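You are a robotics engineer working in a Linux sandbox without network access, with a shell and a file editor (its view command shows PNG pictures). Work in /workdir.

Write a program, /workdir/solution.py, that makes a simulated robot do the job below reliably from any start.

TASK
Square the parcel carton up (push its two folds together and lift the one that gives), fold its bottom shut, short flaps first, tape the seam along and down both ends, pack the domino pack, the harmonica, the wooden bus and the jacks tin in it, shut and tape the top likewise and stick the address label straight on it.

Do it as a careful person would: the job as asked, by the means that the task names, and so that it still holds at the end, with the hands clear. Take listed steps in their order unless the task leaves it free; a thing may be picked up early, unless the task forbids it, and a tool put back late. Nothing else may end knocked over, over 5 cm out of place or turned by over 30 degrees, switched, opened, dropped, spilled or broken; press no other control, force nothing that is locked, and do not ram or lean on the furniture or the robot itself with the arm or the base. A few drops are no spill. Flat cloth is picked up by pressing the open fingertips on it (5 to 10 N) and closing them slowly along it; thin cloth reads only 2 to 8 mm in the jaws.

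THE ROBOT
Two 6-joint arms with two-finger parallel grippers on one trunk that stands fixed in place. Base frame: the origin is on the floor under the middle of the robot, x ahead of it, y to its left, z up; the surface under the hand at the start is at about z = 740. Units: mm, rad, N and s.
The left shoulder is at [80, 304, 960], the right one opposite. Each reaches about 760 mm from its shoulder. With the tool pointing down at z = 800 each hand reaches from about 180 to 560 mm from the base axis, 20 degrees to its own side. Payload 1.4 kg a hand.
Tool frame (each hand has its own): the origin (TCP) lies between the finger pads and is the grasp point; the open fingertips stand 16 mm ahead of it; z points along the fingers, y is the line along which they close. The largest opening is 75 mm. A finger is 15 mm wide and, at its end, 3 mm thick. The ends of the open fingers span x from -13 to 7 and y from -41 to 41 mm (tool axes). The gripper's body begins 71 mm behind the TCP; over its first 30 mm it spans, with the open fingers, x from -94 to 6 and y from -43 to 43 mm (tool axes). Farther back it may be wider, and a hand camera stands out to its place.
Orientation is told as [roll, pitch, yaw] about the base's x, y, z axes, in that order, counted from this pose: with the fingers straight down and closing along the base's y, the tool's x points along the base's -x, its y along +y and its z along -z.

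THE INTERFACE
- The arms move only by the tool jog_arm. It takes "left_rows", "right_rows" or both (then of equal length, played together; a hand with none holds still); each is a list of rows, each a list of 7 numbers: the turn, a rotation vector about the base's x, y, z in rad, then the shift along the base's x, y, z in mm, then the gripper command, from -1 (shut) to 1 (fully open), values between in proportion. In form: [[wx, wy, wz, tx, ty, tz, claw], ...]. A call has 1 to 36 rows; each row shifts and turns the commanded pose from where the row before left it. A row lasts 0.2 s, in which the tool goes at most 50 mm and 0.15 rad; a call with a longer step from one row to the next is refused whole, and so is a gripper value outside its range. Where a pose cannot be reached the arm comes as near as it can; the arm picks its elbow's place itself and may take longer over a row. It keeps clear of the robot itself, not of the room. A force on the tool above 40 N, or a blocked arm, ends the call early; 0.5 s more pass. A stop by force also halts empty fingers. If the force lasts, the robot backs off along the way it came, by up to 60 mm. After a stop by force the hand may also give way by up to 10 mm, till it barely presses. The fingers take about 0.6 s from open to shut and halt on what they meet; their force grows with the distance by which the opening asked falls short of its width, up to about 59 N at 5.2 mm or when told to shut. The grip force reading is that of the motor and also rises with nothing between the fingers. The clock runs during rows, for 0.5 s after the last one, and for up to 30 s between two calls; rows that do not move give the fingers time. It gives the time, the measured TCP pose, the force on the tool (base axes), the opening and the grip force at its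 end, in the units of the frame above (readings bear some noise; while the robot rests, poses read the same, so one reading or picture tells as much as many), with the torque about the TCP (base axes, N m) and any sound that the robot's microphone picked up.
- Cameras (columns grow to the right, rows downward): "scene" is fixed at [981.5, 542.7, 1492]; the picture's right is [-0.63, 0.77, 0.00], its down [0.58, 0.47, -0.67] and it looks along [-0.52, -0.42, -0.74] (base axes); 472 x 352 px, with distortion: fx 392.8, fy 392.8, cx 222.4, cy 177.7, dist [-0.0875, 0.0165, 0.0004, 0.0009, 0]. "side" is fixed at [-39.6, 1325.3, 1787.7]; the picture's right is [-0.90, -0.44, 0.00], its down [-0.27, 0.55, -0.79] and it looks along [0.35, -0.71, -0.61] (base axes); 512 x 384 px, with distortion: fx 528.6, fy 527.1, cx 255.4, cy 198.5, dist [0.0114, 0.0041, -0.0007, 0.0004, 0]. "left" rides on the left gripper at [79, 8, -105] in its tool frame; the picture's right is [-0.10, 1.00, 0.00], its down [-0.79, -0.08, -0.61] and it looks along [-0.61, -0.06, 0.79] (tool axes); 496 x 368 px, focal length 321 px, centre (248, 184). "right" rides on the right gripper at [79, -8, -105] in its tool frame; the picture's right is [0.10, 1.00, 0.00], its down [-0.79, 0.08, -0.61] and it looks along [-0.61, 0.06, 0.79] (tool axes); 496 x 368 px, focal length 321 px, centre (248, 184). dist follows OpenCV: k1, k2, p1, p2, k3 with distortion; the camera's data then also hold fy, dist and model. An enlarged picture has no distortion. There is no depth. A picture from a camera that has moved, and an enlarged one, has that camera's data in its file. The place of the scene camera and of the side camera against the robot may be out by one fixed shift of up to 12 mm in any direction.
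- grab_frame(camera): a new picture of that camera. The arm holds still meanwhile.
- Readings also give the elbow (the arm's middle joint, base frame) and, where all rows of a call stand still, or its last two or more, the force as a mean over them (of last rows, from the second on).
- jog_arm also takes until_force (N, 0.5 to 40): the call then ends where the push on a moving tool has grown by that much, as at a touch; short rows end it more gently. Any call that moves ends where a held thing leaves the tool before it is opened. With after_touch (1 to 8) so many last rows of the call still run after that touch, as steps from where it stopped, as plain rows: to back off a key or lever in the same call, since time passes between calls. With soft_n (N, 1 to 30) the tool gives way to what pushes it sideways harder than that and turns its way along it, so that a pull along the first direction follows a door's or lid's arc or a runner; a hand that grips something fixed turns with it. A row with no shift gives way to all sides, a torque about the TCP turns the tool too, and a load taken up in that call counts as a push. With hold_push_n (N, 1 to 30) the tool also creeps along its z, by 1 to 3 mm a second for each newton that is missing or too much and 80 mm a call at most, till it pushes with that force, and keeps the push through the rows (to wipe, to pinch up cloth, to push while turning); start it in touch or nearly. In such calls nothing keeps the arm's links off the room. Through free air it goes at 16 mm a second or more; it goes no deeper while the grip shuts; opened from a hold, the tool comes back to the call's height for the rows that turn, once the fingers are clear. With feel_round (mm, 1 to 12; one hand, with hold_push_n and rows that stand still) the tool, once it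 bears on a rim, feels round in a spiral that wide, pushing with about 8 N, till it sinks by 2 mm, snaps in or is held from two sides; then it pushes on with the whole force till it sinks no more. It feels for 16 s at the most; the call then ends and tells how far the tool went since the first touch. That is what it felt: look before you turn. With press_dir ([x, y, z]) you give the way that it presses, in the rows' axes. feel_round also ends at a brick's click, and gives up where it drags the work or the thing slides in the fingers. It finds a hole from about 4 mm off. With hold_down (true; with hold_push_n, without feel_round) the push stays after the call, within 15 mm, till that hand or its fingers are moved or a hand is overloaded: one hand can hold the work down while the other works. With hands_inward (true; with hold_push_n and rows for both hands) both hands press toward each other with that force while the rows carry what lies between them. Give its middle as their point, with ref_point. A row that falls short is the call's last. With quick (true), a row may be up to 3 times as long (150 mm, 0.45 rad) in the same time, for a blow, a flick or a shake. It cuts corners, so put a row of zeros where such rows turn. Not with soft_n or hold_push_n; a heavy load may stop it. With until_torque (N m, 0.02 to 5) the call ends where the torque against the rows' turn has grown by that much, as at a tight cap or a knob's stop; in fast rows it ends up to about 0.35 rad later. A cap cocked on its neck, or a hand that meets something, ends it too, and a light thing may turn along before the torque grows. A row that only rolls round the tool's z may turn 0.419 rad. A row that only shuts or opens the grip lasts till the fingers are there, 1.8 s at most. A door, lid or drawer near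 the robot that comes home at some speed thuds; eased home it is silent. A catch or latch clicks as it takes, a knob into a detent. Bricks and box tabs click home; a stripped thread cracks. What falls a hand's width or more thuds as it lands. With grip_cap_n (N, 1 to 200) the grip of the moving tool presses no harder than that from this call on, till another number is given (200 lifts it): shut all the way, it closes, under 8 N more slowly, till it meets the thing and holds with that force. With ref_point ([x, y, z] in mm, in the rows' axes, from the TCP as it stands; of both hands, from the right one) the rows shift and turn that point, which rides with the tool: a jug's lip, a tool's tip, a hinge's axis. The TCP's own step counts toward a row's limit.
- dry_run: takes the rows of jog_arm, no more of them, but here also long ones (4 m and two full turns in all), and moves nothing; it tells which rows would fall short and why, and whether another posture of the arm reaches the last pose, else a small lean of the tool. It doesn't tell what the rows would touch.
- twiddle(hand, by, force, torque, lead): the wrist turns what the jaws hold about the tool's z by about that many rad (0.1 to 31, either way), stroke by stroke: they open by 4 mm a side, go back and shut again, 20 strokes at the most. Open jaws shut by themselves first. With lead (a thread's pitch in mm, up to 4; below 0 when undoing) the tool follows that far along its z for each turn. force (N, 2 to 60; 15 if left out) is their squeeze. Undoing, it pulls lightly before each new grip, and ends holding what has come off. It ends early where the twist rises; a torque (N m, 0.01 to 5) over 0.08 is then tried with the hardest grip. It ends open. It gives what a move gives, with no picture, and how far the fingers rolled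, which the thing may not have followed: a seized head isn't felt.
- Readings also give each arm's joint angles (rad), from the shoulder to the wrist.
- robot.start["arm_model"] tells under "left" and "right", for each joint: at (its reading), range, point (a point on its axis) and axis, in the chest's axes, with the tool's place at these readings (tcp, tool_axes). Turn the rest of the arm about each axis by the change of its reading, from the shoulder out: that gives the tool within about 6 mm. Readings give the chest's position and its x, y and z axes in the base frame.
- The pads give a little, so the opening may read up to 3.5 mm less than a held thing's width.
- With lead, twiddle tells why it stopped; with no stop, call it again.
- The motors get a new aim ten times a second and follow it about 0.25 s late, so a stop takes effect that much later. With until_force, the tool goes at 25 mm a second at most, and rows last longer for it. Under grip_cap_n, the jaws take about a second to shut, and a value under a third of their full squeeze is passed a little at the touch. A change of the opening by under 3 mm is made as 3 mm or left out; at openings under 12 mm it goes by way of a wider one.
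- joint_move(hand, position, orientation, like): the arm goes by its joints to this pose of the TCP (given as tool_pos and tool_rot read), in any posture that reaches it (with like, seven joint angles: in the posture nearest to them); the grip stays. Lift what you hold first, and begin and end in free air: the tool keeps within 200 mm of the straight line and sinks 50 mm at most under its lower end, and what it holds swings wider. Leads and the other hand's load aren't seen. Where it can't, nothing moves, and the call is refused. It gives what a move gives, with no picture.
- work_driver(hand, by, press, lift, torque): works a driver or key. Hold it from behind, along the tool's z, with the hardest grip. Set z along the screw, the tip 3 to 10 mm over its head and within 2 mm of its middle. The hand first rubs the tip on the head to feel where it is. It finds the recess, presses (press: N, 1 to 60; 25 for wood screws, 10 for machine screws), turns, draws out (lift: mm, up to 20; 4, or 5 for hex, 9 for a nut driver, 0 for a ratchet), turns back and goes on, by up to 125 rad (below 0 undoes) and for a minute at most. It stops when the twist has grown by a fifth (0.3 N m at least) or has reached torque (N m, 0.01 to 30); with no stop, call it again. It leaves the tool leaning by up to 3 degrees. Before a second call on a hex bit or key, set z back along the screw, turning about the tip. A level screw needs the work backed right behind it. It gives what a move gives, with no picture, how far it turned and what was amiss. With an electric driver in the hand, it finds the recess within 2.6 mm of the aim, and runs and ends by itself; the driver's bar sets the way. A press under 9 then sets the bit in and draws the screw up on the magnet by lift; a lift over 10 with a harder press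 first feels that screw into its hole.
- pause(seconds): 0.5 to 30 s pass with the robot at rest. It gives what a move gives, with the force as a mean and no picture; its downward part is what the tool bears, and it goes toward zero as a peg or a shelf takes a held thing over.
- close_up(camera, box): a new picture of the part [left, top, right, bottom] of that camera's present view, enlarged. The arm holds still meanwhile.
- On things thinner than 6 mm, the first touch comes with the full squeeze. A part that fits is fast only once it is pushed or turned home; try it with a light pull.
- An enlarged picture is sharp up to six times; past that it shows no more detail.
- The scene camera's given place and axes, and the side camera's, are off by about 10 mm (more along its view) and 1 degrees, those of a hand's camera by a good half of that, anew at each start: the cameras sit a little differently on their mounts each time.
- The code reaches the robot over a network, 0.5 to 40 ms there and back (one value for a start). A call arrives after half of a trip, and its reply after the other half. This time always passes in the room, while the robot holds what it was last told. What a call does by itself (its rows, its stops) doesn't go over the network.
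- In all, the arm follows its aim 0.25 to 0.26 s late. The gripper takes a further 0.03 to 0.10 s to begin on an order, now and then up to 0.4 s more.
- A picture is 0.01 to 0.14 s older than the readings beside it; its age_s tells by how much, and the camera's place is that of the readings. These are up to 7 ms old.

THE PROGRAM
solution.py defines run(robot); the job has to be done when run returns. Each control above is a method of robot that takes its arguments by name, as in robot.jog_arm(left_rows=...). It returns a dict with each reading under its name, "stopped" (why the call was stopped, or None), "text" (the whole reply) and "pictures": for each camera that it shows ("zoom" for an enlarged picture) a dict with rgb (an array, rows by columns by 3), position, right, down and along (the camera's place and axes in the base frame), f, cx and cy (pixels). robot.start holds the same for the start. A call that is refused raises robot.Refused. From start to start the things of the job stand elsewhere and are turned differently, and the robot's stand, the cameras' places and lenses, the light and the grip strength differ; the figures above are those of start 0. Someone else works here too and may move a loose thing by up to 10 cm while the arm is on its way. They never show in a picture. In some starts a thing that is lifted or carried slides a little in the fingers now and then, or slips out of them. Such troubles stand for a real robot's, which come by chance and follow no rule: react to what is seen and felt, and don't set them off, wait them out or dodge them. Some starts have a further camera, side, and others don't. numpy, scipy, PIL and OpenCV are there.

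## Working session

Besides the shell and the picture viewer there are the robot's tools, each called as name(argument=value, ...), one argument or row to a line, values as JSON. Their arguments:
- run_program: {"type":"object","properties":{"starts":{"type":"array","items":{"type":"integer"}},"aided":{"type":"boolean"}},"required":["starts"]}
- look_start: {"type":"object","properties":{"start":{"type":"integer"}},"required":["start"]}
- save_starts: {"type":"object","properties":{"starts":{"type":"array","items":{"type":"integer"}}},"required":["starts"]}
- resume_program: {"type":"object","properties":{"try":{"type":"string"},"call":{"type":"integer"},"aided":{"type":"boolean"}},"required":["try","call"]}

Start 0 reads:
time_s: 0.0
left_tool_pos: [346.8, 367.7, 965.6]
left_tool_rot: [0.007, -0.004, -0.005]
left_force: [-0.3, -0.5, 0.3]
left_ft_torque: [0.02, 0.01, 0.01]
left_grip_width: 74.9
left_gripper_force: 0.1
left_joint angles: [-0.197, 0.246, 0.0, 1.604, 1.286, 1.576, -0.202]
left_elbow: [143.1, 317.2, 1215.7]
right_tool_pos: [270.7, -36.2, 966.0]
right_tool_rot: [0.009, 0.0, 0.005]
right_force: [0.1, -0.4, 0.0]
right_ft_torque: [0.0, 0.03, 0.02]
right_grip_width: 74.9
right_gripper_force: 0.0
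right_joint angles: [0.801, 0.361, 0.0, 1.454, 1.321, 1.566, 0.796]
right_elbow: [138.7, -218.9, 1207.0]
chest position: [-0.2, 0.0, 960.1]
chest axes: [[1.0, 0.0, 0.0], [0.0, 1.0, 0.0], [0.0, 0.0, 1.0]]
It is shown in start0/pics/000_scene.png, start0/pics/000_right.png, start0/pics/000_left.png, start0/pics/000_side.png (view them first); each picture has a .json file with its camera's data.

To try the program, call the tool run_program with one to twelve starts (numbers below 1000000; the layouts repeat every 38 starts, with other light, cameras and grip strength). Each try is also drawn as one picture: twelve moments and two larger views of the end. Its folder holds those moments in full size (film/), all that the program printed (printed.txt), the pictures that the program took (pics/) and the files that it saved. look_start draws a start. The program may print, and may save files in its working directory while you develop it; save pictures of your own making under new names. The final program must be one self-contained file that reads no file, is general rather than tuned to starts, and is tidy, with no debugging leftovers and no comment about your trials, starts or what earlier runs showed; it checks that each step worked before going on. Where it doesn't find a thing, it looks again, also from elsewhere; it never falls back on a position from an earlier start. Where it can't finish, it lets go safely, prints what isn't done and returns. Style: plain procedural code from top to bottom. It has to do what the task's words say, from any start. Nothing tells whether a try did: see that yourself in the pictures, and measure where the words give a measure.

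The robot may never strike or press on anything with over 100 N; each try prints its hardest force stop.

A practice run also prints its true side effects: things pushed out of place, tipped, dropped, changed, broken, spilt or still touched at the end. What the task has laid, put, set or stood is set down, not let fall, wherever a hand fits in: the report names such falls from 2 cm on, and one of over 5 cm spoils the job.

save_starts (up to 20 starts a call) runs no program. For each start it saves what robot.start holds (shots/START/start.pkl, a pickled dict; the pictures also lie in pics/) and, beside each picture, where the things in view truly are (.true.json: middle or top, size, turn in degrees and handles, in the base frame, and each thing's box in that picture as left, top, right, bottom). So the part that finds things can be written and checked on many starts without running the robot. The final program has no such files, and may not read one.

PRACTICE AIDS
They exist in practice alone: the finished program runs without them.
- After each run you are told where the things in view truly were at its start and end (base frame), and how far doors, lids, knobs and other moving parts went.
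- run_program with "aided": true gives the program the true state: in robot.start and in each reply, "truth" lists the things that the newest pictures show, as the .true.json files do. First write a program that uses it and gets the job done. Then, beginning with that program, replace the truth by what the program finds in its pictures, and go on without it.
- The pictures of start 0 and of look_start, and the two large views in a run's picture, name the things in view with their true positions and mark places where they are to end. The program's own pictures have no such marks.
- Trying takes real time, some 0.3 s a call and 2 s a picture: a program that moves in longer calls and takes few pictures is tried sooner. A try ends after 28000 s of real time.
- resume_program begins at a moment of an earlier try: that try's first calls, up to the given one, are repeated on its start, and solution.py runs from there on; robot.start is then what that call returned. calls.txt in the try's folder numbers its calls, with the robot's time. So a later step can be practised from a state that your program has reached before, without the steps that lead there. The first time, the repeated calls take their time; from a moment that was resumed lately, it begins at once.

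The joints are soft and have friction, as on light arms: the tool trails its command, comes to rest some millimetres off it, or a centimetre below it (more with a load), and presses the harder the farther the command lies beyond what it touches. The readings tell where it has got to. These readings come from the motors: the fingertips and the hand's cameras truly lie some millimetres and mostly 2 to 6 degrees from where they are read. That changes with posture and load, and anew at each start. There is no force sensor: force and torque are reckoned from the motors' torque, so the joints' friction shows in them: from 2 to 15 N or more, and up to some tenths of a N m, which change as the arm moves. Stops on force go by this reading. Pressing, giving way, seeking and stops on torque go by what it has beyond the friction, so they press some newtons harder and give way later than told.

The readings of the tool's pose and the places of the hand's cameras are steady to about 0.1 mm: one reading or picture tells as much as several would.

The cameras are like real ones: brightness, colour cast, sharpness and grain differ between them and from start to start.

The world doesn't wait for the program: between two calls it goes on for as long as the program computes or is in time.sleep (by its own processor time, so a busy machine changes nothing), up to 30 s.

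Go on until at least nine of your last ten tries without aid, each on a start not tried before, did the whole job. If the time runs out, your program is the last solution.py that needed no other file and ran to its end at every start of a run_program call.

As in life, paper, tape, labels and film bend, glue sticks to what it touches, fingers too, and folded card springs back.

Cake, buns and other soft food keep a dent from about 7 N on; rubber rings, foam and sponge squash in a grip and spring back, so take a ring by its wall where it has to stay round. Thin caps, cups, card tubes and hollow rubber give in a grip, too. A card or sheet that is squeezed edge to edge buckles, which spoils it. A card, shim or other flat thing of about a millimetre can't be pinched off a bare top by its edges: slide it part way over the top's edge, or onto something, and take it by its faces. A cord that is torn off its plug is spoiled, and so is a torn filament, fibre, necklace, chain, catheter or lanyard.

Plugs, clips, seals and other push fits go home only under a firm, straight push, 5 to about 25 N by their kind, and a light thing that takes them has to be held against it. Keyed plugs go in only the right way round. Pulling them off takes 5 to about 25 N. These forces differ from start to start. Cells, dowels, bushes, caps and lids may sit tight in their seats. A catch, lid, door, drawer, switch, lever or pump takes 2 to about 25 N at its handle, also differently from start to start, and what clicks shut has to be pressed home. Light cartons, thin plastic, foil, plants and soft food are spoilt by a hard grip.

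```bash
cd /workdir; ls -laR . | head -100; nproc; free -g; python3 -V
```

```text
.:
total 16
drwxr-xr-x  4 agent agent 4096 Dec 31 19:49 .
drwxr-xr-x 22 root  root  4096 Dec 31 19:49 ..
drwxr-xr-x  2 agent agent 4096 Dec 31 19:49 pics
drwxr-xr-x  3 agent agent 4096 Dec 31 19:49 start0

./pics:
total 8
drwxr-xr-x 2 agent agent 4096 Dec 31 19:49 .
drwxr-xr-x 4 agent agent 4096 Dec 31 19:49 ..

./start0:
total 12
drwxr-xr-x 3 agent agent 4096 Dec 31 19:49 .
drwxr-xr-x 4 agent agent 4096 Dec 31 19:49 ..
drwxr-xr-x 2 agent agent 4096 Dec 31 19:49 pics

./start0/pics:
total 1148
drwxr-xr-x 2 agent agent   4096 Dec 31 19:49 .
drwxr-xr-x 3 agent agent   4096 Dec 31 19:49 ..
-rw-r--r-- 1 agent agent    196 Jan  1  1970 000_left.json
-rw-r--r-- 1 agent agent 243722 Jan  1  1970 000_left.png
-rw-r--r-- 1 agent agent    196 Jan  1  1970 000_right.json
-rw-r--r-- 1 agent agent 284109 Jan  1  1970 000_right.png
-rw-r--r-- 1 agent agent    273 Jan  1  1970 000_scene.json
-rw-r--r-- 1 agent agent 298957 Jan  1  1970 000_scene.png
-rw-r--r-- 1 agent agent    275 Jan  1  1970 000_side.json
-rw-r--r-- 1 agent agent 316442 Jan  1  1970 000_side.png
2
               total        used        free      shared  buff/cache   available
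Mem:               3           0           3           0           0           3
Swap:              0           0           0
Python 3.13.15
```

View /workdir/start0/pics/000_scene.png

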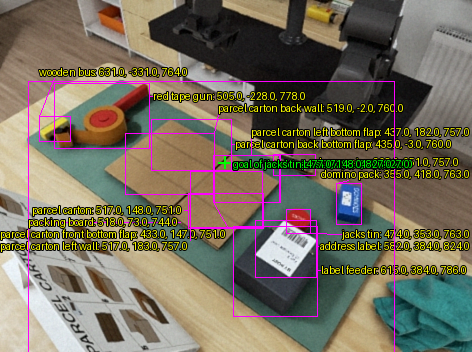

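View /workdir/start0/pics/000_side.png

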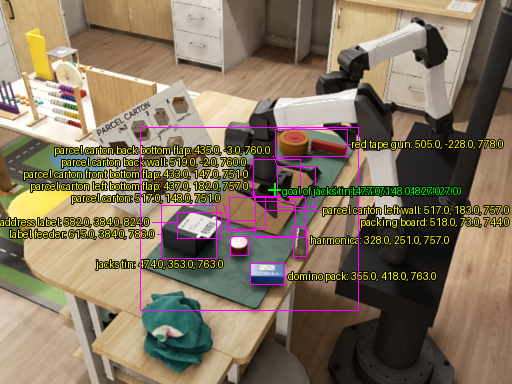

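View /workdir/start0/pics/000_left.png

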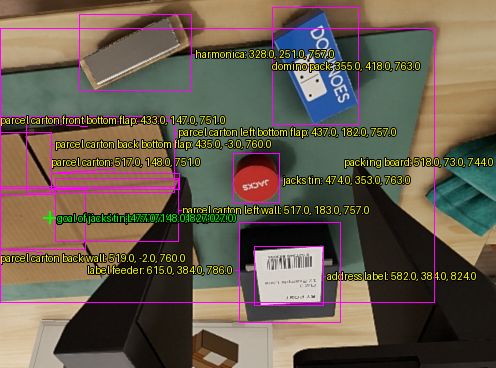

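View /workdir/start0/pics/000_right.png

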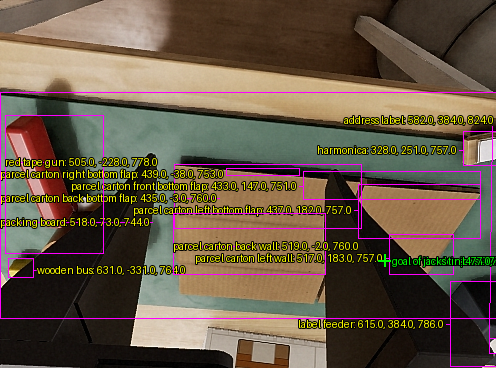

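save_starts(
  starts=[0,1,2,3,4,5,6,7,8,9,10,11,12,13,14,15,16,17,18,19],
)

```text
shots/0: start.pkl, pics/000_scene.true.json, pics/000_right.true.json, pics/000_left.true.json, pics/000_side.true.json
shots/1: start.pkl, pics/000_scene.true.json, pics/000_right.true.json, pics/000_left.true.json, pics/000_side.true.json
shots/2: start.pkl, pics/000_scene.true.json, pics/000_right.true.json, pics/000_left.true.json, pics/000_side.true.json
shots/3: start.pkl, pics/000_scene.true.json, pics/000_right.true.json, pics/000_left.true.json, pics/000_side.true.json
shots/4: start.pkl, pics/000_scene.true.json, pics/000_right.true.json, pics/000_left.true.json, pics/000_side.true.json
shots/5: start.pkl, pics/000_scene.true.json, pics/000_right.true.json, pics/000_left.true.json, pics/000_side.true.json
shots/6: start.pkl, pics/000_scene.true.json, pics/000_right.true.json, pics/000_left.true.json, pics/000_side.true.json
shots/7: start.pkl, pics/000_scene.true.json, pics/000_right.true.json, pics/000_left.true.json, pics/000_side.true.json
shots/8: start.pkl, pics/000_scene.true.json, pics/000_right.true.json, pics/000_left.true.json, pics/000_side.true.json
shots/9: start.pkl, pics/000_scene.true.json, pics/000_right.true.json, pics/000_left.true.json, pics/000_side.true.json
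shots/10: start.pkl, pics/000_scene.true.json, pics/000_right.true.json, pics/000_left.true.json, pics/000_side.true.json
shots/11: start.pkl, pics/000_scene.true.json, pics/000_right.true.json, pics/000_left.true.json, pics/000_side.true.json
shots/12: start.pkl, pics/000_scene.true.json, pics/000_right.true.json, pics/000_left.true.json, pics/000_side.true.json
shots/13: start.pkl, pics/000_scene.true.json, pics/000_right.true.json, pics/000_left.true.json, pics/000_side.true.json
shots/14: start.pkl, pics/000_scene.true.json, pics/000_right.true.json, pics/000_left.true.json, pics/000_side.true.json
shots/15: start.pkl, pics/000_scene.true.json, pics/000_right.true.json, pics/000_left.true.json, pics/000_side.true.json
shots/16: start.pkl, pics/000_scene.true.json, pics/000_right.true.json, pics/000_left.true.json, pics/000_side.true.json
shots/17: start.pkl, pics/000_scene.true.json, pics/000_right.true.json, pics/000_left.true.json, pics/000_side.true.json
shots/18: start.pkl, pics/000_scene.true.json, pics/000_right.true.json, pics/000_left.true.json, pics/000_side.true.json
shots/19: start.pkl, pics/000_scene.true.json, pics/000_right.true.json, pics/000_left.true.json, pics/000_side.true.json
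```

```bash
cd /workdir; cat start0/pics/*.json; ls -R shots | head -40; pip list 2>/dev/null
```

```text
{"position": [268.5, 374.7, 1071.0], "right": [0.104, 0.9946, 0.0071], "down": [0.7854, -0.0865, 0.6129], "along": [0.6102, -0.0581, -0.7901], "f": 321.4, "cx": 248.0, "cy": 184.0, "age_s": 0.028}{"position": [192.2, -44.4, 1071.2], "right": [-0.1013, 0.9948, 0.0088], "down": [0.7877, 0.0748, 0.6115], "along": [0.6077, 0.0689, -0.7911], "f": 321.4, "cx": 248.0, "cy": 184.0, "age_s": 0.035}{"position": [981.5, 542.7, 1492.0], "right": [-0.6341, 0.7732, 0.0], "down": [0.5754, 0.4719, -0.668], "along": [-0.5165, -0.4236, -0.7441], "f": 392.8, "cx": 222.4, "cy": 177.7, "fy": 392.8, "dist": [-0.0875, 0.0165, 0.0004, 0.0009, 0], "model": "radial", "age_s": 0.044}{"position": [-39.6, 1325.3, 1787.7], "right": [-0.8971, -0.4419, 0.0], "down": [-0.2689, 0.546, -0.7935], "along": [0.3506, -0.7118, -0.6086], "f": 528.6, "cx": 255.4, "cy": 198.5, "fy": 527.1, "dist": [0.0114, 0.0041, -0.0007, 0.0004, 0], "model": "radial", "age_s": 0.044}shots:
0
1
10
11
12
13
14
15
16
17
18
19
2
3
4
5
6
7
8
9

shots/0:
pics
start.pkl

shots/0/pics:
000_left.json
000_left.png
000_left.true.json
000_right.json
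000_right.png
000_right.true.json
000_scene.json
000_scene.png
000_scene.true.json
000_side.json
000_side.png
000_side.true.json
```

```bash
cd /workdir; cat shots/0/pics/000_scene.true.json; echo; python3 -c "
import pickle
d=pickle.load(open('shots/0/start.pkl','rb'))
for k,v in d.items():
    if k=='pictures':
        for c,p in v.items(): print(c,{kk:(vv if kk!='rgb' else vv.shape) for kk,vv in p.items()})
    else: print(k,v)
"
```

```text
{"time_s": 0.0, "things": [{"name": "parcel carton", "centre": [517.0, 148.0, 751.0], "size": [220.0, 91.0, 4.0], "yaw": -89.0, "tilt": 0, "foot_top_z": [749.0, 752.0], "box": [188, 193, 263, 228]}, {"name": "domino pack", "centre": [355.0, 418.0, 763.0], "size": [90.0, 46.0, 28.0], "yaw": 24.0, "tilt": 0, "foot_top_z": [749.0, 777.0], "box": [336, 183, 361, 224]}, {"name": "parcel carton inside", "top": [477.0, 148.0, 827.0], "size": [208.0, 138.0], "yaw": -89.0}, {"name": "harmonica", "centre": [328.0, 251.0, 757.0], "size": [102.0, 28.0, 20.0], "yaw": 107.0, "tilt": 17, "foot_top_z": [739.0, 775.0], "box": [273, 154, 315, 175]}, {"name": "wooden bus", "centre": [631.0, -331.0, 764.0], "size": [80.0, 36.0, 30.0], "yaw": 180.0, "tilt": 0, "foot_top_z": [749.0, 779.0], "box": [39, 116, 70, 141]}, {"name": "jacks tin", "centre": [474.0, 353.0, 763.0], "size": [52.0, 52.0, 28.0], "yaw": -79.0, "tilt": 0, "foot_top_z": [749.0, 777.0], "box": [286, 209, 310, 233]}, {"name": "address label", "centre": [582.0, 384.0, 824.0], "size": [76.0, 100.0, 0.0], "yaw": -89.0, "tilt": 0, "foot_top_z": [823.0, 825.0], "box": [255, 220, 316, 277]}, {"name": "parcel carton back bottom flap", "centre": [435.0, -3.0, 760.0], "handles": [[406.0, -39.0, 760.0]], "moves": "turns", "axis": [0.01, -1.0, 0.0], "pivot": [473.0, -2.0, 760.0], "now": 0.0, "shut_open":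 [90.0, 0.0], "box": [151, 119, 231, 170]}, {"name": "parcel carton right bottom flap", "centre": [439.0, -38.0, 753.0], "handles": [[409.0, -14.0, 753.0]], "moves": "turns", "axis": [-0.01, 1.0, -0.03], "pivot": [478.0, -37.0, 753.0], "now": -0.0, "shut_open": [90.0, 0.0]}, {"name": "parcel carton left bottom flap", "centre": [437.0, 182.0, 757.0], "handles": [[407.0, 158.0, 758.0]], "moves": "turns", "axis": [0.01, -1.0, 0.03], "pivot": [475.0, 183.0, 757.0], "now": 0.0, "shut_open": [90.0, 0.0], "box": [214, 155, 279, 202]}, {"name": "parcel carton front bottom flap", "centre": [433.0, 147.0, 751.0], "handles": [[403.0, 182.0, 751.0]], "moves": "turns", "axis": [-0.01, 1.0, 0.0], "pivot": [471.0, 148.0, 751.0], "now": 0.0, "shut_open": [90.0, 0.0], "box": [213, 155, 280, 202]}, {"name": "parcel carton back wall", "centre": [519.0, -2.0, 760.0], "moves": "turns", "axis": [-1.0, -0.01, 0.0], "pivot": [520.0, -112.0, 758.0], "now": 178.0, "shut_open": [90.0, 0.0], "box": [125, 133, 214, 194]}, {"name": "parcel carton left wall", "centre": [517.0, 183.0, 757.0], "moves": "turns", "axis": [-1.0, -0.01, 0.0], "pivot": [518.0, 108.0, 758.0], "now": 2.0, "shut_open": [90.0, 0.0], "box": [190, 171, 262, 227]}, {"name": "label feeder", "centre": [615.0, 384.0, 786.0], "size": [120.0, 118.0, 75.0], "yaw": -89.0, "tilt": 0, "foot_top_z": [749.0, 824.0], "box": [233, 226, 317, 316]}, {"name": "packing board", "centre": [518.0, 73.0, 744.0], "size": [920.0, 360.0, 9.0], "yaw": -89.0, "tilt": 0, "foot_top_z": [740.0, 749.0], "box": [28, 81, 394, 353]}, {"name": "red tape gun", "centre": [505.0, -228.0, 778.0], "size": [307.0, 125.0, 58.0], "yaw": 3.0, "tilt": 0, "foot_top_z": [749.0, 807.0], "handles": [[413.0, -250.0, 778.0]], "box": [54, 83, 149, 148]}]}
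stopped None
text time_s: 0.0
left_tool_pos: [346.8, 367.7, 965.6]
left_tool_rot: [0.007, -0.004, -0.005]
left_force: [-0.3, -0.5, 0.3]
left_ft_torque: [0.02, 0.01, 0.01]
left_grip_width: 74.9
left_gripper_force: 0.1
left_joint angles: [-0.197, 0.246, 0.0, 1.604, 1.286, 1.576, -0.202]
left_elbow: [143.1, 317.2, 1215.7]
right_tool_pos: [270.7, -36.2, 966.0]
right_tool_rot: [0.009, 0.0, 0.005]
right_force: [0.1, -0.4, 0.0]
right_ft_torque: [0.0, 0.03, 0.02]
right_grip_width: 74.9
right_gripper_force: 0.0
right_joint angles: [0.801, 0.361, 0.0, 1.454, 1.321, 1.566, 0.796]
right_elbow: [138.7, -218.9, 1207.0]
chest position: [-0.2, 0.0, 960.1]
chest axes: [[1.0, 0.0, 0.0], [0.0, 1.0, 0.0], [0.0, 0.0, 1.0]]
time_s 0.0
left_tool_pos [346.8, 367.7, 965.6]
left_tool_rot [0.007, -0.004, -0.005]
left_force [-0.3, -0.5, 0.3]
left_ft_torque [0.02, 0.01, 0.01]
left_grip_width 74.9
left_gripper_force 0.1
left_joint angles [-0.197, 0.246, 0.0, 1.604, 1.286, 1.576, -0.202]
left_elbow [143.1, 317.2, 1215.7]
right_tool_pos [270.7, -36.2, 966.0]
right_tool_rot [0.009, 0.0, 0.005]
right_force [0.1, -0.4, 0.0]
right_ft_torque [0.0, 0.03, 0.02]
right_grip_width 74.9
right_gripper_force 0.0
right_joint angles [0.801, 0.361, 0.0, 1.454, 1.321, 1.566, 0.796]
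right_elbow [138.7, -218.9, 1207.0]
chest position [-0.2, 0.0, 960.1]
chest axes [[1.0, 0.0, 0.0], [0.0, 1.0, 0.0], [0.0, 0.0, 1.0]]
scene {'position': array([ 981.5,  542.7, 1492. ]), 'right': array([-0.6341,  0.7732,  0.    ]), 'down': array([ 0.5754,  0.4719, -0.668 ]), 'along': array([-0.5165, -0.4236, -0.7441]), 'f': 392.8, 'cx': 222.4, 'cy': 177.7, 'fy': 392.8, 'dist': array([-0.0875,  0.0165,  0.0004,  0.0009,  0.    ]), 'model': 'radial', 'age_s': 0.044, 'rgb': (352, 472, 3)}
right {'position': array([ 192.2,  -44.4, 1071.2]), 'right': array([-0.1013,  0.9948,  0.0088]), 'down': array([0.7877, 0.0748, 0.6115]), 'along': array([ 0.6077,  0.0689, -0.7911]), 'f': 321.4, 'cx': 248.0, 'cy': 184.0, 'age_s': 0.035, 'rgb': (368, 496, 3)}
left {'position': array([ 268.5,  374.7, 1071. ]), 'right': array([0.104 , 0.9946, 0.0071]), 'down': array([ 0.7854, -0.0865,  0.6129]), 'along': array([ 0.6102, -0.0581, -0.7901]), 'f': 321.4, 'cx': 248.0, 'cy': 184.0, 'age_s': 0.028, 'rgb': (368, 496, 3)}
side {'position': array([ -39.6, 1325.3, 1787.7]), 'right': array([-0.8971, -0.4419,  0.    ]), 'down': array([-0.2689,  0.546 , -0.7935]), 'along': array([ 0.3506, -0.7118, -0.6086]), 'f': 528.6, 'cx': 255.4, 'cy': 198.5, 'fy': 527.1, 'dist': array([ 0.0114,  0.0041, -0.0007,  0.0004,  0.    ]), 'model': 'radial', 'age_s': 0.044, 'rgb': (384, 512, 3)}
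arm_model {'left': {'at': [-0.19792, 0.24662, 0.0, 1.60378, 1.28683, 1.57673, -0.20298], 'range': [[-2.58309, 3.01942], [-1.53589, 2.05949], [0.0, 0.0], [0.03491, 3.05433], [-1.53589, 1.53589], [0.03491, 3.10669], [-2.05949, 2.05949]], 'point': [[60.0, 300.0, -40.9], [79.6, 303.9, 0.0], [79.6, 303.9, 0.0], [142.8, 316.6, 256.0], [389.9, 366.1, 246.0], [429.0, 374.0, 172.2], [390.4, 366.4, 136.7]], 'axis': [[0.0, 0.0, -1.0], [-0.1966, 0.9805, 0.0], [0.0, 0.0, 0.0], [-0.1966, 0.9805, 0.0], [-0.1966, 0.9805, 0.0], [0.9805, 0.1966, 0.0043], [-0.0031, -0.0067, 1.0]], 'slides': [False, False, False, False, False, False, False], 'tcp': [346.8, 367.6, 5.6], 'tool_axes': [[-1.0, 0.0052, -0.003], [0.0052, 1.0, 0.0067], [0.0031, 0.0067, -1.0]]}, 'right': {'at': [0.80076, 0.36059, 0.0, 1.45334, 1.32174, 1.56504, 0.79552], 'range': [[-2.58309, 3.01942], [-1.53589, 2.05949], [0.0, 0.0], [0.03491, 3.05433], [-1.53589, 1.53589], [0.03491, 3.10669], [-2.05949, 2.05949]], 'point': [[60.0, -300.0, -40.9], [73.9, -285.6, 0.0], [73.9, -285.6, 0.0], [138.8, -218.8, 247.0], [314.4, -37.7, 246.2], [342.2, -9.0, 172.5], [314.7, -37.1, 136.9]], 'axis': [[0.0, 0.0, 1.0], [-0.7179, 0.6962, 0.0], [0.0, 0.0, 0.0], [-0.7179, 0.6962, 0.0], [-0.7179, 0.6962, 0.0], [-0.6962, -0.7178, -0.0058], [-0.0001, 0.0082, -1.0]], 'slides': [False, False, False, False, False, False, False], 'tcp': [270.7, -36.3, 6.0], 'tool_axes': [[-1.0, -0.0051, 0.0001], [-0.0051, 1.0, 0.0082], [-0.0001, 0.0082, -1.0]]}}
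```

save_starts(
  starts=[20,21,22,23,24,25,26,27,28,29,30,31,32,33,34,35,36,37,38,39],
)

```text
shots/20: start.pkl, pics/000_scene.true.json, pics/000_right.true.json, pics/000_left.true.json, pics/000_side.true.json
shots/21: start.pkl, pics/000_scene.true.json, pics/000_right.true.json, pics/000_left.true.json, pics/000_side.true.json
shots/22: start.pkl, pics/000_scene.true.json, pics/000_right.true.json, pics/000_left.true.json, pics/000_side.true.json
shots/23: start.pkl, pics/000_scene.true.json, pics/000_right.true.json, pics/000_left.true.json, pics/000_side.true.json
shots/24: start.pkl, pics/000_scene.true.json, pics/000_right.true.json, pics/000_left.true.json, pics/000_side.true.json
shots/25: start.pkl, pics/000_scene.true.json, pics/000_right.true.json, pics/000_left.true.json, pics/000_side.true.json
shots/26: start.pkl, pics/000_scene.true.json, pics/000_right.true.json, pics/000_left.true.json, pics/000_side.true.json
shots/27: start.pkl, pics/000_scene.true.json, pics/000_right.true.json, pics/000_left.true.json, pics/000_side.true.json
shots/28: start.pkl, pics/000_scene.true.json, pics/000_right.true.json, pics/000_left.true.json, pics/000_side.true.json
shots/29: start.pkl, pics/000_scene.true.json, pics/000_right.true.json, pics/000_left.true.json, pics/000_side.true.json
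shots/30: start.pkl, pics/000_scene.true.json, pics/000_right.true.json, pics/000_left.true.json, pics/000_side.true.json
shots/31: start.pkl, pics/000_scene.true.json, pics/000_right.true.json, pics/000_left.true.json, pics/000_side.true.json
shots/32: start.pkl, pics/000_scene.true.json, pics/000_right.true.json, pics/000_left.true.json, pics/000_side.true.json
shots/33: start.pkl, pics/000_scene.true.json, pics/000_right.true.json, pics/000_left.true.json, pics/000_side.true.json
shots/34: start.pkl, pics/000_scene.true.json, pics/000_right.true.json, pics/000_left.true.json, pics/000_side.true.json
shots/35: start.pkl, pics/000_scene.true.json, pics/000_right.true.json, pics/000_left.true.json, pics/000_side.true.json
shots/36: start.pkl, pics/000_scene.true.json, pics/000_right.true.json, pics/000_left.true.json, pics/000_side.true.json
shots/37: start.pkl, pics/000_scene.true.json, pics/000_right.true.json, pics/000_left.true.json, pics/000_side.true.json
shots/38: start.pkl, pics/000_scene.true.json, pics/000_right.true.json, pics/000_left.true.json, pics/000_side.true.json
shots/39: start.pkl, pics/000_scene.true.json, pics/000_right.true.json, pics/000_left.true.json, pics/000_side.true.json
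```

```bash
cd /workdir; mkdir -p tools v; cat > tools/mont.py <<'E'
import sys,cv2,numpy as np
def mont(files,out,cols=4,scale=1.0,labels=None):
    ims=[]
    for i,f in enumerate(files):
        im=cv2.imread(f) if isinstance(f,str) else f.copy()
        if im is None: im=np.zeros((100,100,3),np.uint8)
        if scale!=1: im=cv2.resize(im,None,fx=scale,fy=scale,interpolation=cv2.INTER_AREA if scale<1 else cv2.INTER_CUBIC)
        lab=labels[i] if labels else (f[-28:] if isinstance(f,str) else '')
        cv2.putText(im,lab,(3,12),0,0.4,(0,0,0),3);cv2.putText(im,lab,(3,12),0,0.4,(0,255,255),1)
        ims.append(im)
    h=max(i.shape[0] for i in ims);w=max(i.shape[1] for i in ims)
    rows=(len(ims)+cols-1)//cols
    M=np.zeros((rows*h,cols*w,3),np.uint8)
    for k,im in enumerate(ims):
        M[k//cols*h:k//cols*h+im.shape[0],k%cols*w:k%cols*w+im.shape[1]]=im
    cv2.imwrite(out,M)
if __name__=='__main__':
    mont(sys.argv[4:],sys.argv[1],int(sys.argv[2]),float(sys.argv[3]))
E
python3 tools/mont.py v/a.png 4 1 $(for i in 0 1 2 3 4 5 6 7 8 9 10 11; do echo shots/$i/pics/000_scene.png; done)
python3 - <<'E'
import json,glob,pickle
for s in range(40):
    T={}
    for f in glob.glob(f'/workdir/shots/{s}/pics/*.true.json'):
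        for t in json.load(open(f))['things']: T[t['name']]=t
    d=pickle.load(open(f'/workdir/shots/{s}/start.pkl','rb'))
    print(s,list(d['pictures']),d['chest position'])
    print('   ','; '.join(f"{n}:{[int(x) for x in t.get('centre',t.get('top'))]} {[int(x) for x in t.get('size')]} y{t.get('yaw')}" for n,t in T.items() if 'size' in t))
E
```

```text
0 ['scene', 'right', 'left', 'side'] [-0.2, 0.0, 960.1]
    parcel carton:[517, 148, 751] [220, 91, 4] y-89.0; domino pack:[355, 418, 763] [90, 46, 28] y24.0; parcel carton inside:[477, 148, 827] [208, 138] y-89.0; harmonica:[328, 251, 757] [102, 28, 20] y107.0; wooden bus:[631, -331, 764] [80, 36, 30] y180.0; jacks tin:[474, 353, 763] [52, 52, 28] y-79.0; address label:[582, 384, 824] [76, 100, 0] y-89.0; label feeder:[615, 384, 786] [120, 118, 75] y-89.0; packing board:[518, 73, 744] [920, 360, 9] y-89.0; red tape gun:[505, -228, 778] [307, 125, 58] y3.0
1 ['scene', 'right', 'left', 'side'] [-0.0, -0.0, 960.1]
    parcel carton:[412, 153, 751] [220, 91, 4] y-90.0; domino pack:[276, 484, 763] [90, 46, 28] y-69.0; parcel carton inside:[372, 153, 827] [208, 138] y-90.0; harmonica:[267, 301, 759] [102, 28, 20] y162.0; wooden bus:[389, -360, 764] [80, 36, 30] y-149.0; jacks tin:[372, 358, 763] [52, 52, 28] y-80.0; address label:[480, 388, 824] [76, 100, 0] y-90.0; red tape gun:[395, -223, 778] [307, 125, 58] y2.0; label feeder:[513, 388, 786] [120, 118, 75] y-90.0
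2 ['scene', 'right', 'left', 'side'] [0.2, 0.0, 960.0]
    parcel carton:[419, 5, 751] [220, 91, 4] y-89.0; domino pack:[262, 297, 763] [90, 46, 28] y-21.0; parcel carton inside:[380, 4, 827] [208, 138] y-89.0; harmonica:[245, 158, 759] [102, 28, 20] y-58.0; wooden bus:[367, -495, 764] [80, 36, 30] y146.0; jacks tin:[364, 254, 763] [52, 52, 28] y39.0; address label:[485, 241, 824] [76, 100, 0] y-89.0; packing board:[420, -70, 744] [920, 360, 9] y-89.0; label feeder:[518, 241, 786] [120, 118, 75] y-89.0
3 ['scene', 'right', 'left', 'side'] [0.1, -0.1, 959.9]
    parcel carton:[507, 69, 751] [220, 91, 4] y-90.0; domino pack:[392, 302, 763] [90, 46, 28] y100.0; parcel carton inside:[467, 69, 827] [208, 138] y-90.0; harmonica:[346, 144, 759] [102, 28, 20] y88.0; wooden bus:[552, -423, 764] [80, 36, 30] y152.0; jacks tin:[472, 321, 763] [52, 52, 28] y72.0; address label:[577, 303, 824] [76, 100, 0] y-90.0; packing board:[506, -6, 744] [920, 360, 9] y-90.0
4 ['scene', 'right', 'left', 'side'] [0.0, -0.1, 960.0]
    parcel carton:[455, 105, 751] [220, 91, 4] y-90.0; domino pack:[312, 396, 763] [90, 46, 28] y-157.0; parcel carton inside:[415, 105, 827] [208, 138] y-90.0; harmonica:[306, 283, 759] [102, 28, 20] y11.0; wooden bus:[540, -407, 764] [80, 36, 30] y-173.0; jacks tin:[515, 456, 763] [52, 52, 28] y-170.0; address label:[523, 340, 824] [76, 100, 0] y-90.0; packing board:[455, 30, 744] [920, 360, 9] y-90.0
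5 ['scene', 'right', 'left', 'side'] [0.1, -0.0, 960.2]
    parcel carton:[488, 112, 751] [220, 91, 4] y-90.0; domino pack:[385, 457, 763] [90, 46, 28] y-143.0; parcel carton inside:[449, 112, 827] [208, 138] y-90.0; harmonica:[343, 212, 759] [102, 28, 20] y91.0; wooden bus:[558, -385, 764] [80, 36, 30] y-26.0; jacks tin:[478, 343, 763] [52, 52, 28] y20.0; address label:[556, 347, 824] [76, 100, 0] y-90.0; packing board:[488, 37, 744] [920, 360, 9] y-90.0
6 ['scene', 'right', 'left', 'side'] [0.0, -0.1, 959.9]
    parcel carton:[510, 103, 751] [220, 91, 4] y-89.0; domino pack:[319, 341, 761] [90, 46, 28] y-89.0; parcel carton inside:[471, 102, 827] [208, 138] y-89.0; harmonica:[435, 293, 759] [102, 28, 20] y67.0; wooden bus:[640, -388, 764] [80, 36, 30] y170.0; jacks tin:[488, 468, 763] [52, 52, 28] y-95.0; address label:[575, 338, 824] [76, 100, 0] y-89.0; packing board:[511, 28, 744] [920, 360, 9] y-89.0; label feeder:[608, 339, 786] [120, 118, 75] y-89.0
7 ['scene', 'right', 'left', 'side'] [-0.1, -0.0, 960.0]
    parcel carton:[490, 146, 751] [220, 91, 4] y-100.0; domino pack:[393, 511, 763] [90, 46, 28] y-15.0; parcel carton inside:[451, 153, 827] [208, 138] y-100.0; harmonica:[372, 359, 759] [102, 28, 20] y104.0; wooden bus:[542, -334, 764] [80, 36, 30] y3.0; jacks tin:[494, 369, 763] [52, 52, 28] y-81.0; address label:[572, 405, 824] [76, 100, 0] y-89.0; packing board:[507, 94, 744] [920, 360, 9] y-89.0; label feeder:[605, 405, 786] [120, 118, 75] y-89.0; red tape gun:[494, -207, 778] [307, 125, 58] y3.0
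8 ['scene', 'right', 'left', 'side'] [0.0, -0.0, 960.0]
    parcel carton:[460, 7, 751] [220, 91, 4] y-91.0; domino pack:[360, 336, 763] [90, 46, 28] y-15.0; parcel carton inside:[420, 7, 827] [208, 138] y-91.0; harmonica:[304, 18, 759] [102, 28, 20] y97.0; wooden bus:[570, -515, 764] [80, 36, 30] y-41.0; jacks tin:[476, 356, 763] [52, 52, 28] y163.0; address label:[533, 240, 824] [76, 100, 0] y-91.0; packing board:[458, -68, 744] [920, 360, 9] y-91.0
9 ['scene', 'right', 'left', 'side'] [-0.1, -0.1, 960.1]
    parcel carton:[500, -9, 751] [220, 91, 4] y-91.0; domino pack:[440, 317, 763] [90, 46, 28] y-3.0; parcel carton inside:[460, -8, 827] [208, 138] y-91.0; harmonica:[316, 110, 758] [102, 28, 20] y-104.0; wooden bus:[420, -513, 764] [80, 36, 30] y-133.0; jacks tin:[462, 240, 763] [52, 52, 28] y-103.0; address label:[571, 225, 824] [76, 100, 0] y-91.0; packing board:[499, -84, 744] [920, 360, 9] y-91.0
10 ['scene', 'right', 'left', 'side'] [0.1, -0.0, 960.0]
    parcel carton:[469, 159, 751] [220, 91, 4] y-91.0; domino pack:[303, 492, 763] [90, 46, 28] y61.0; parcel carton inside:[429, 159, 827] [208, 138] y-91.0; harmonica:[391, 325, 759] [102, 28, 20] y157.0; wooden bus:[463, -359, 764] [80, 36, 30] y-174.0; jacks tin:[430, 410, 763] [52, 52, 28] y-53.0; address label:[541, 392, 824] [76, 100, 0] y-91.0; packing board:[467, 84, 744] [920, 360, 9] y-91.0; label feeder:[574, 391, 786] [120, 118, 75] y-91.0
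11 ['scene', 'right', 'left', 'side'] [-0.1, 0.1, 960.0]
    parcel carton:[455, -6, 751] [220, 91, 4] y-90.0; domino pack:[316, 325, 763] [90, 46, 28] y-35.0; parcel carton inside:[415, -6, 827] [208, 138] y-90.0; harmonica:[343, 178, 759] [102, 28, 20] y-120.0; wooden bus:[423, -512, 764] [80, 36, 30] y-56.0; jacks tin:[431, 232, 763] [52, 52, 28] y55.0; address label:[523, 229, 824] [76, 100, 0] y-90.0; packing board:[455, -81, 744] [920, 360, 9] y-90.0
12 ['scene', 'right', 'left', 'side'] [0.1, -0.1, 959.9]
    parcel carton:[422, 154, 751] [220, 91, 4] y-92.0; domino pack:[306, 440, 763] [90, 46, 28] y-8.0; parcel carton inside:[382, 156, 827] [208, 138] y-92.0; harmonica:[291, 337, 759] [102, 28, 20] y-143.0; wooden bus:[488, -358, 764] [80, 36, 30] y-6.0; jacks tin:[413, 374, 763] [52, 52, 28] y-158.0; address label:[497, 387, 824] [76, 100, 0] y-92.0; packing board:[419, 79, 744] [920, 360, 9] y-92.0; red tape gun:[393, -221, 778] [307, 125, 58] y0.0
13 ['scene', 'right', 'left', 'side'] [-0.0, -0.0, 959.9]
    parcel carton:[505, 105, 751] [220, 91, 4] y-90.0; domino pack:[317, 369, 761] [90, 46, 28] y93.0; parcel carton inside:[465, 105, 827] [208, 138] y-90.0; harmonica:[385, 315, 759] [102, 28, 20] y-93.0; wooden bus:[629, -393, 764] [80, 36, 30] y-156.0; jacks tin:[452, 352, 763] [52, 52, 28] y172.0; address label:[573, 340, 824] [76, 100, 0] y-90.0; packing board:[505, 30, 744] [920, 360, 9] y-90.0
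14 ['scene', 'right', 'left', 'side'] [0.1, -0.1, 960.1]
    parcel carton:[353, 120, 751] [220, 91, 4] y-91.0; domino pack:[242, 479, 763] [90, 46, 28] y-151.0; parcel carton inside:[313, 121, 827] [208, 138] y-91.0; harmonica:[219, 308, 759] [102, 28, 20] y-77.0; wooden bus:[288, -402, 764] [80, 36, 30] y35.0; jacks tin:[335, 373, 763] [52, 52, 28] y-4.0; address label:[426, 354, 824] [76, 100, 0] y-91.0; packing board:[351, 45, 744] [920, 360, 9] y-91.0; label feeder:[459, 353, 786] [120, 118, 75] y-91.0
15 ['scene', 'right', 'left', 'side'] [0.1, -0.3, 960.2]
    parcel carton:[483, 155, 751] [220, 91, 4] y-66.0; domino pack:[438, 461, 763] [90, 46, 28] y108.0; parcel carton inside:[447, 139, 827] [208, 138] y-66.0; harmonica:[349, 332, 759] [102, 28, 20] y-121.0; wooden bus:[449, -356, 764] [80, 36, 30] y40.0; jacks tin:[468, 368, 763] [52, 52, 28] y-104.0; address label:[576, 389, 824] [76, 100, 0] y-90.0; packing board:[508, 79, 744] [920, 360, 9] y-90.0; label feeder:[609, 389, 786] [120, 118, 75] y-90.0
16 ['scene', 'right', 'left', 'side'] [0.1, -0.0, 960.1]
    parcel carton:[505, 5, 751] [220, 91, 4] y-90.0; domino pack:[440, 330, 763] [90, 46, 28] y-2.0; parcel carton inside:[465, 5, 827] [208, 138] y-90.0; harmonica:[417, 204, 759] [102, 28, 20] y-135.0; wooden bus:[538, -520, 764] [80, 36, 30] y-134.0; jacks tin:[555, 373, 763] [52, 52, 28] y-171.0; address label:[573, 240, 824] [76, 100, 0] y-90.0; red tape gun:[489, -371, 778] [307, 125, 58] y2.0; label feeder:[606, 240, 786] [120, 118, 75] y-90.0; packing board:[505, -70, 744] [920, 360, 9] y-90.0
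17 ['scene', 'right', 'left', 'side'] [0.1, -0.0, 960.1]
    parcel carton:[510, 42, 751] [220, 91, 4] y-91.0; domino pack:[384, 383, 763] [90, 46, 28] y12.0; parcel carton inside:[470, 43, 827] [208, 138] y-91.0; harmonica:[362, 218, 759] [102, 28, 20] y135.0; jacks tin:[484, 284, 763] [52, 52, 28] y-125.0; address label:[582, 276, 824] [76, 100, 0] y-91.0; packing board:[509, -33, 744] [920, 360, 9] y-91.0; label feeder:[615, 275, 786] [120, 118, 75] y-91.0
18 ['scene', 'right', 'left', 'side'] [-0.0, 0.0, 960.0]
    parcel carton:[405, 5, 751] [220, 91, 4] y-90.0; domino pack:[254, 326, 763] [90, 46, 28] y-155.0; parcel carton inside:[365, 5, 827] [208, 138] y-90.0; harmonica:[285, 215, 759] [102, 28, 20] y-93.0; wooden bus:[344, -523, 761] [80, 36, 30] y-108.0; jacks tin:[380, 366, 763] [52, 52, 28] y164.0; address label:[473, 240, 824] [76, 100, 0] y-90.0; packing board:[405, -70, 744] [920, 360, 9] y-90.0; label feeder:[506, 240, 786] [120, 118, 75] y-90.0
19 ['scene', 'right', 'left', 'side'] [0.1, -0.1, 960.1]
    parcel carton:[455, -36, 751] [220, 91, 4] y-89.0; domino pack:[306, 295, 763] [90, 46, 28] y168.0; parcel carton inside:[415, -37, 827] [208, 138] y-89.0; harmonica:[289, 109, 759] [102, 28, 20] y-99.0; wooden bus:[576, -547, 764] [80, 36, 30] y64.0; jacks tin:[412, 168, 763] [52, 52, 28] y-79.0; address label:[520, 199, 824] [76, 100, 0] y-89.0; packing board:[456, -111, 744] [920, 360, 9] y-89.0
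20 ['scene', 'right', 'left', 'side'] [0.0, -0.0, 959.9]
    parcel carton:[412, 114, 751] [220, 91, 4] y-91.0; domino pack:[340, 464, 763] [90, 46, 28] y30.0; parcel carton inside:[372, 114, 827] [208, 138] y-91.0; harmonica:[271, 296, 759] [102, 28, 20] y12.0; wooden bus:[429, -410, 764] [80, 36, 30] y-60.0; jacks tin:[379, 353, 763] [52, 52, 28] y7.0; address label:[483, 348, 824] [76, 100, 0] y-91.0; packing board:[410, 39, 744] [920, 360, 9] y-91.0; label feeder:[516, 347, 786] [120, 118, 75] y-91.0; red tape gun:[390, -262, 778] [307, 125, 58] y1.0
21 ['scene', 'right', 'left', 'side'] [0.1, -0.1, 960.0]
    parcel carton:[410, 159, 751] [220, 91, 4] y-90.0; domino pack:[281, 494, 763] [90, 46, 28] y-103.0; parcel carton inside:[370, 158, 827] [208, 138] y-90.0; harmonica:[288, 368, 759] [102, 28, 20] y-93.0; wooden bus:[400, -342, 764] [80, 36, 30] y-19.0; jacks tin:[385, 380, 763] [52, 52, 28] y155.0; address label:[476, 394, 824] [76, 100, 0] y-90.0; packing board:[410, 84, 744] [920, 360, 9] y-90.0; label feeder:[509, 394, 786] [120, 118, 75] y-90.0; red tape gun:[396, -217, 778] [307, 125, 58] y2.0
22 ['scene', 'right', 'left', 'side'] [-0.1, -0.2, 960.1]
    parcel carton:[460, 65, 751] [220, 91, 4] y-90.0; domino pack:[376, 414, 763] [90, 46, 28] y-35.0; parcel carton inside:[420, 65, 827] [208, 138] y-90.0; harmonica:[307, 260, 759] [102, 28, 20] y-98.0; wooden bus:[394, -460, 761] [80, 36, 30] y-79.0; jacks tin:[419, 270, 763] [52, 52, 28] y-80.0; address label:[527, 300, 824] [76, 100, 0] y-90.0; label feeder:[560, 300, 786] [120, 118, 75] y-90.0; packing board:[460, -10, 744] [920, 360, 9] y-90.0
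23 ['scene', 'right', 'left', 'side'] [0.0, 0.0, 960.1]
    parcel carton:[455, -45, 751] [220, 91, 4] y-90.0; domino pack:[390, 280, 763] [90, 46, 28] y-2.0; parcel carton inside:[415, -45, 827] [208, 138] y-90.0; harmonica:[277, 7, 759] [102, 28, 20] y70.0; wooden bus:[451, -561, 764] [80, 36, 30] y123.0; jacks tin:[501, 306, 763] [52, 52, 28] y-54.0; address label:[523, 190, 824] [76, 100, 0] y-90.0; packing board:[455, -120, 744] [920, 360, 9] y-90.0
24 ['scene', 'right', 'left', 'side'] [-0.0, -0.1, 960.0]
    parcel carton:[427, -9, 751] [220, 91, 4] y-77.0; domino pack:[298, 303, 763] [90, 46, 28] y-80.0; parcel carton inside:[389, -18, 827] [208, 138] y-77.0; harmonica:[337, 169, 759] [102, 28, 20] y116.0; wooden bus:[582, -494, 764] [80, 36, 30] y-82.0; jacks tin:[494, 372, 763] [52, 52, 28] y34.0; address label:[523, 240, 824] [76, 100, 0] y-90.0; packing board:[455, -70, 744] [920, 360, 9] y-90.0
25 ['scene', 'right', 'left', 'side'] [-0.1, 0.1, 960.1]
    parcel carton:[452, 62, 751] [220, 91, 4] y-90.0; domino pack:[368, 393, 763] [90, 46, 28] y63.0; parcel carton inside:[412, 62, 827] [208, 138] y-90.0; harmonica:[310, 254, 759] [102, 28, 20] y152.0; wooden bus:[538, -451, 764] [80, 36, 30] y-47.0; jacks tin:[439, 243, 763] [52, 52, 28] y-168.0; address label:[520, 297, 824] [76, 100, 0] y-90.0; packing board:[452, -13, 744] [920, 360, 9] y-90.0
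26 ['scene', 'right', 'left', 'side'] [-0.0, 0.0, 960.1]
    parcel carton:[456, 55, 751] [220, 91, 4] y-90.0; domino pack:[311, 345, 763] [90, 46, 28] y1.0; parcel carton inside:[416, 55, 827] [208, 138] y-90.0; harmonica:[316, 226, 759] [102, 28, 20] y12.0; wooden bus:[557, -460, 764] [80, 36, 30] y-61.0; jacks tin:[416, 260, 763] [52, 52, 28] y-80.0; address label:[524, 290, 824] [76, 100, 0] y-90.0; packing board:[456, -20, 744] [920, 360, 9] y-90.0; label feeder:[557, 290, 786] [120, 118, 75] y-90.0; red tape gun:[440, -321, 778] [307, 125, 58] y2.0
27 ['scene', 'right', 'left', 'side'] [0.1, -0.1, 960.3]
    parcel carton:[496, -32, 751] [220, 91, 4] y-90.0; domino pack:[340, 324, 763] [90, 46, 28] y-143.0; parcel carton inside:[457, -32, 827] [208, 138] y-90.0; harmonica:[399, 144, 759] [102, 28, 20] y1.0; wooden bus:[622, -538, 764] [80, 36, 30] y-141.0; jacks tin:[485, 231, 763] [52, 52, 28] y20.0; address label:[566, 202, 824] [76, 100, 0] y-90.0; packing board:[496, -107, 744] [920, 360, 9] y-90.0
28 ['scene', 'right', 'left', 'side'] [0.2, -0.1, 960.0]
    parcel carton:[505, 55, 751] [220, 91, 4] y-90.0; domino pack:[365, 387, 763] [90, 46, 28] y179.0; parcel carton inside:[465, 55, 827] [208, 138] y-90.0; harmonica:[434, 256, 759] [102, 28, 20] y135.0; wooden bus:[454, -448, 764] [80, 36, 30] y56.0; jacks tin:[532, 405, 763] [52, 52, 28] y100.0; address label:[573, 290, 824] [76, 100, 0] y-90.0; packing board:[505, -20, 744] [920, 360, 9] y-90.0; label feeder:[606, 290, 786] [120, 118, 75] y-90.0
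29 ['scene', 'right', 'left', 'side'] [-0.0, -0.2, 960.1]
    parcel carton:[401, 2, 751] [220, 91, 4] y-90.0; domino pack:[280, 343, 763] [90, 46, 28] y138.0; parcel carton inside:[362, 2, 827] [208, 138] y-90.0; harmonica:[276, 143, 759] [102, 28, 20] y8.0; wooden bus:[451, -513, 764] [80, 36, 30] y-1.0; jacks tin:[397, 240, 763] [52, 52, 28] y-90.0; address label:[470, 237, 824] [76, 100, 0] y-90.0; red tape gun:[384, -374, 778] [307, 125, 58] y2.0; label feeder:[503, 237, 786] [120, 118, 75] y-90.0; packing board:[401, -73, 744] [920, 360, 9] y-90.0
30 ['scene', 'right', 'left', 'side'] [-0.0, 0.0, 959.8]
    parcel carton:[455, 105, 751] [220, 91, 4] y-90.0; domino pack:[321, 433, 763] [90, 46, 28] y-67.0; parcel carton inside:[415, 105, 827] [208, 138] y-90.0; harmonica:[335, 315, 759] [102, 28, 20] y-93.0; wooden bus:[419, -409, 764] [80, 36, 30] y57.0; jacks tin:[406, 328, 763] [52, 52, 28] y-79.0; address label:[523, 340, 824] [76, 100, 0] y-90.0; packing board:[455, 30, 744] [920, 360, 9] y-90.0
31 ['scene', 'right', 'left', 'side'] [-0.1, -0.0, 960.2]
    parcel carton:[428, 157, 751] [220, 91, 4] y-90.0; domino pack:[302, 474, 763] [90, 46, 28] y74.0; parcel carton inside:[389, 157, 827] [208, 138] y-90.0; harmonica:[239, 315, 759] [102, 28, 20] y60.0; wooden bus:[387, -363, 764] [80, 36, 30] y-111.0; jacks tin:[433, 495, 763] [52, 52, 28] y92.0; address label:[473, 390, 824] [76, 100, 0] y-90.0; packing board:[405, 80, 744] [920, 360, 9] y-90.0; label feeder:[506, 390, 786] [120, 118, 75] y-90.0; red tape gun:[389, -221, 778] [307, 125, 58] y2.0
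32 ['scene', 'right', 'left', 'side'] [-0.2, -0.1, 960.0]
    parcel carton:[464, 171, 751] [220, 91, 4] y-91.0; domino pack:[311, 515, 763] [90, 46, 28] y113.0; parcel carton inside:[424, 172, 827] [208, 138] y-91.0; harmonica:[306, 311, 759] [102, 28, 20] y2.0; wooden bus:[444, -344, 764] [80, 36, 30] y51.0; jacks tin:[432, 479, 763] [52, 52, 28] y75.0; address label:[536, 405, 824] [76, 100, 0] y-91.0; packing board:[463, 96, 744] [920, 360, 9] y-91.0; red tape gun:[442, -204, 778] [307, 125, 58] y1.0; label feeder:[569, 405, 786] [120, 118, 75] y-91.0
33 ['scene', 'right', 'left', 'side'] [0.0, -0.1, 960.1]
    parcel carton:[512, 85, 751] [220, 91, 4] y-92.0; domino pack:[406, 405, 763] [90, 46, 28] y-179.0; parcel carton inside:[473, 87, 827] [208, 138] y-92.0; harmonica:[397, 311, 759] [102, 28, 20] y91.0; wooden bus:[484, -413, 764] [80, 36, 30] y-119.0; jacks tin:[501, 321, 763] [52, 52, 28] y19.0; address label:[612, 332, 824] [76, 100, 0] y-91.0; packing board:[541, 23, 744] [920, 360, 9] y-91.0; label feeder:[645, 332, 786] [120, 118, 75] y-91.0
34 ['scene', 'right', 'left', 'side'] [0.1, 0.1, 959.9]
    parcel carton:[515, 4, 751] [220, 91, 4] y-90.0; domino pack:[377, 316, 763] [90, 46, 28] y-138.0; parcel carton inside:[476, 4, 827] [208, 138] y-90.0; harmonica:[385, 179, 759] [102, 28, 20] y-77.0; wooden bus:[547, -499, 764] [80, 36, 30] y2.0; jacks tin:[474, 209, 763] [52, 52, 28] y-80.0; address label:[582, 239, 824] [76, 100, 0] y-90.0; packing board:[516, -71, 744] [920, 360, 9] y-90.0; red tape gun:[500, -372, 778] [307, 125, 58] y2.0
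35 ['scene', 'right', 'left', 'side'] [0.1, 0.0, 960.0]
    parcel carton:[362, -23, 751] [220, 91, 4] y-75.0; domino pack:[301, 336, 763] [90, 46, 28] y87.0; parcel carton inside:[324, -34, 827] [208, 138] y-75.0; harmonica:[379, 138, 759] [102, 28, 20] y-174.0; wooden bus:[547, -515, 764] [80, 36, 30] y158.0; jacks tin:[361, 234, 763] [52, 52, 28] y-179.0; address label:[461, 232, 824] [76, 100, 0] y-88.0; packing board:[403, -80, 744] [920, 360, 9] y-88.0
36 ['scene', 'right', 'left', 'side'] [0.0, 0.1, 959.8]
    parcel carton:[419, 1, 751] [220, 91, 4] y-91.0; domino pack:[262, 305, 763] [90, 46, 28] y51.0; parcel carton inside:[379, 2, 827] [208, 138] y-91.0; harmonica:[231, 165, 755] [102, 28, 20] y89.0; wooden bus:[508, -491, 764] [80, 36, 30] y152.0; jacks tin:[407, 235, 763] [52, 52, 28] y-29.0; address label:[491, 235, 824] [76, 100, 0] y-91.0; packing board:[418, -73, 744] [920, 360, 9] y-91.0
37 ['scene', 'right', 'left', 'side'] [-0.1, 0.0, 959.9]
    parcel carton:[404, 59, 751] [220, 91, 4] y-71.0; domino pack:[266, 431, 763] [90, 46, 28] y-9.0; parcel carton inside:[366, 47, 827] [208, 138] y-71.0; harmonica:[256, 222, 759] [102, 28, 20] y4.0; wooden bus:[472, -446, 764] [80, 36, 30] y100.0; jacks tin:[413, 425, 763] [52, 52, 28] y-98.0; address label:[474, 301, 824] [76, 100, 0] y-91.0; red tape gun:[382, -309, 778] [307, 125, 58] y1.0; label feeder:[507, 301, 786] [120, 118, 75] y-91.0
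38 ['scene', 'right', 'left', 'side'] [-0.0, -0.1, 960.0]
    parcel carton:[517, 148, 751] [220, 91, 4] y-89.0; domino pack:[355, 418, 763] [90, 46, 28] y24.0; parcel carton inside:[477, 148, 827] [208, 138] y-89.0; harmonica:[328, 251, 757] [102, 28, 20] y107.0; wooden bus:[631, -331, 764] [80, 36, 30] y180.0; jacks tin:[474, 353, 763] [52, 52, 28] y-79.0; address label:[582, 384, 824] [76, 100, 0] y-89.0; packing board:[518, 73, 744] [920, 360, 9] y-89.0; red tape gun:[505, -228, 778] [307, 125, 58] y3.0
39 ['scene', 'right', 'left', 'side'] [-0.2, 0.0, 960.2]
    parcel carton:[412, 153, 751] [220, 91, 4] y-90.0; domino pack:[276, 484, 763] [90, 46, 28] y-69.0; parcel carton inside:[372, 153, 827] [208, 138] y-90.0; harmonica:[267, 301, 759] [102, 28, 20] y162.0; wooden bus:[389, -360, 764] [80, 36, 30] y-149.0; jacks tin:[372, 358, 763] [52, 52, 28] y-80.0; address label:[480, 388, 824] [76, 100, 0] y-90.0; packing board:[412, 78, 744] [920, 360, 9] y-90.0; label feeder:[513, 388, 786] [120, 118, 75] y-90.0
```

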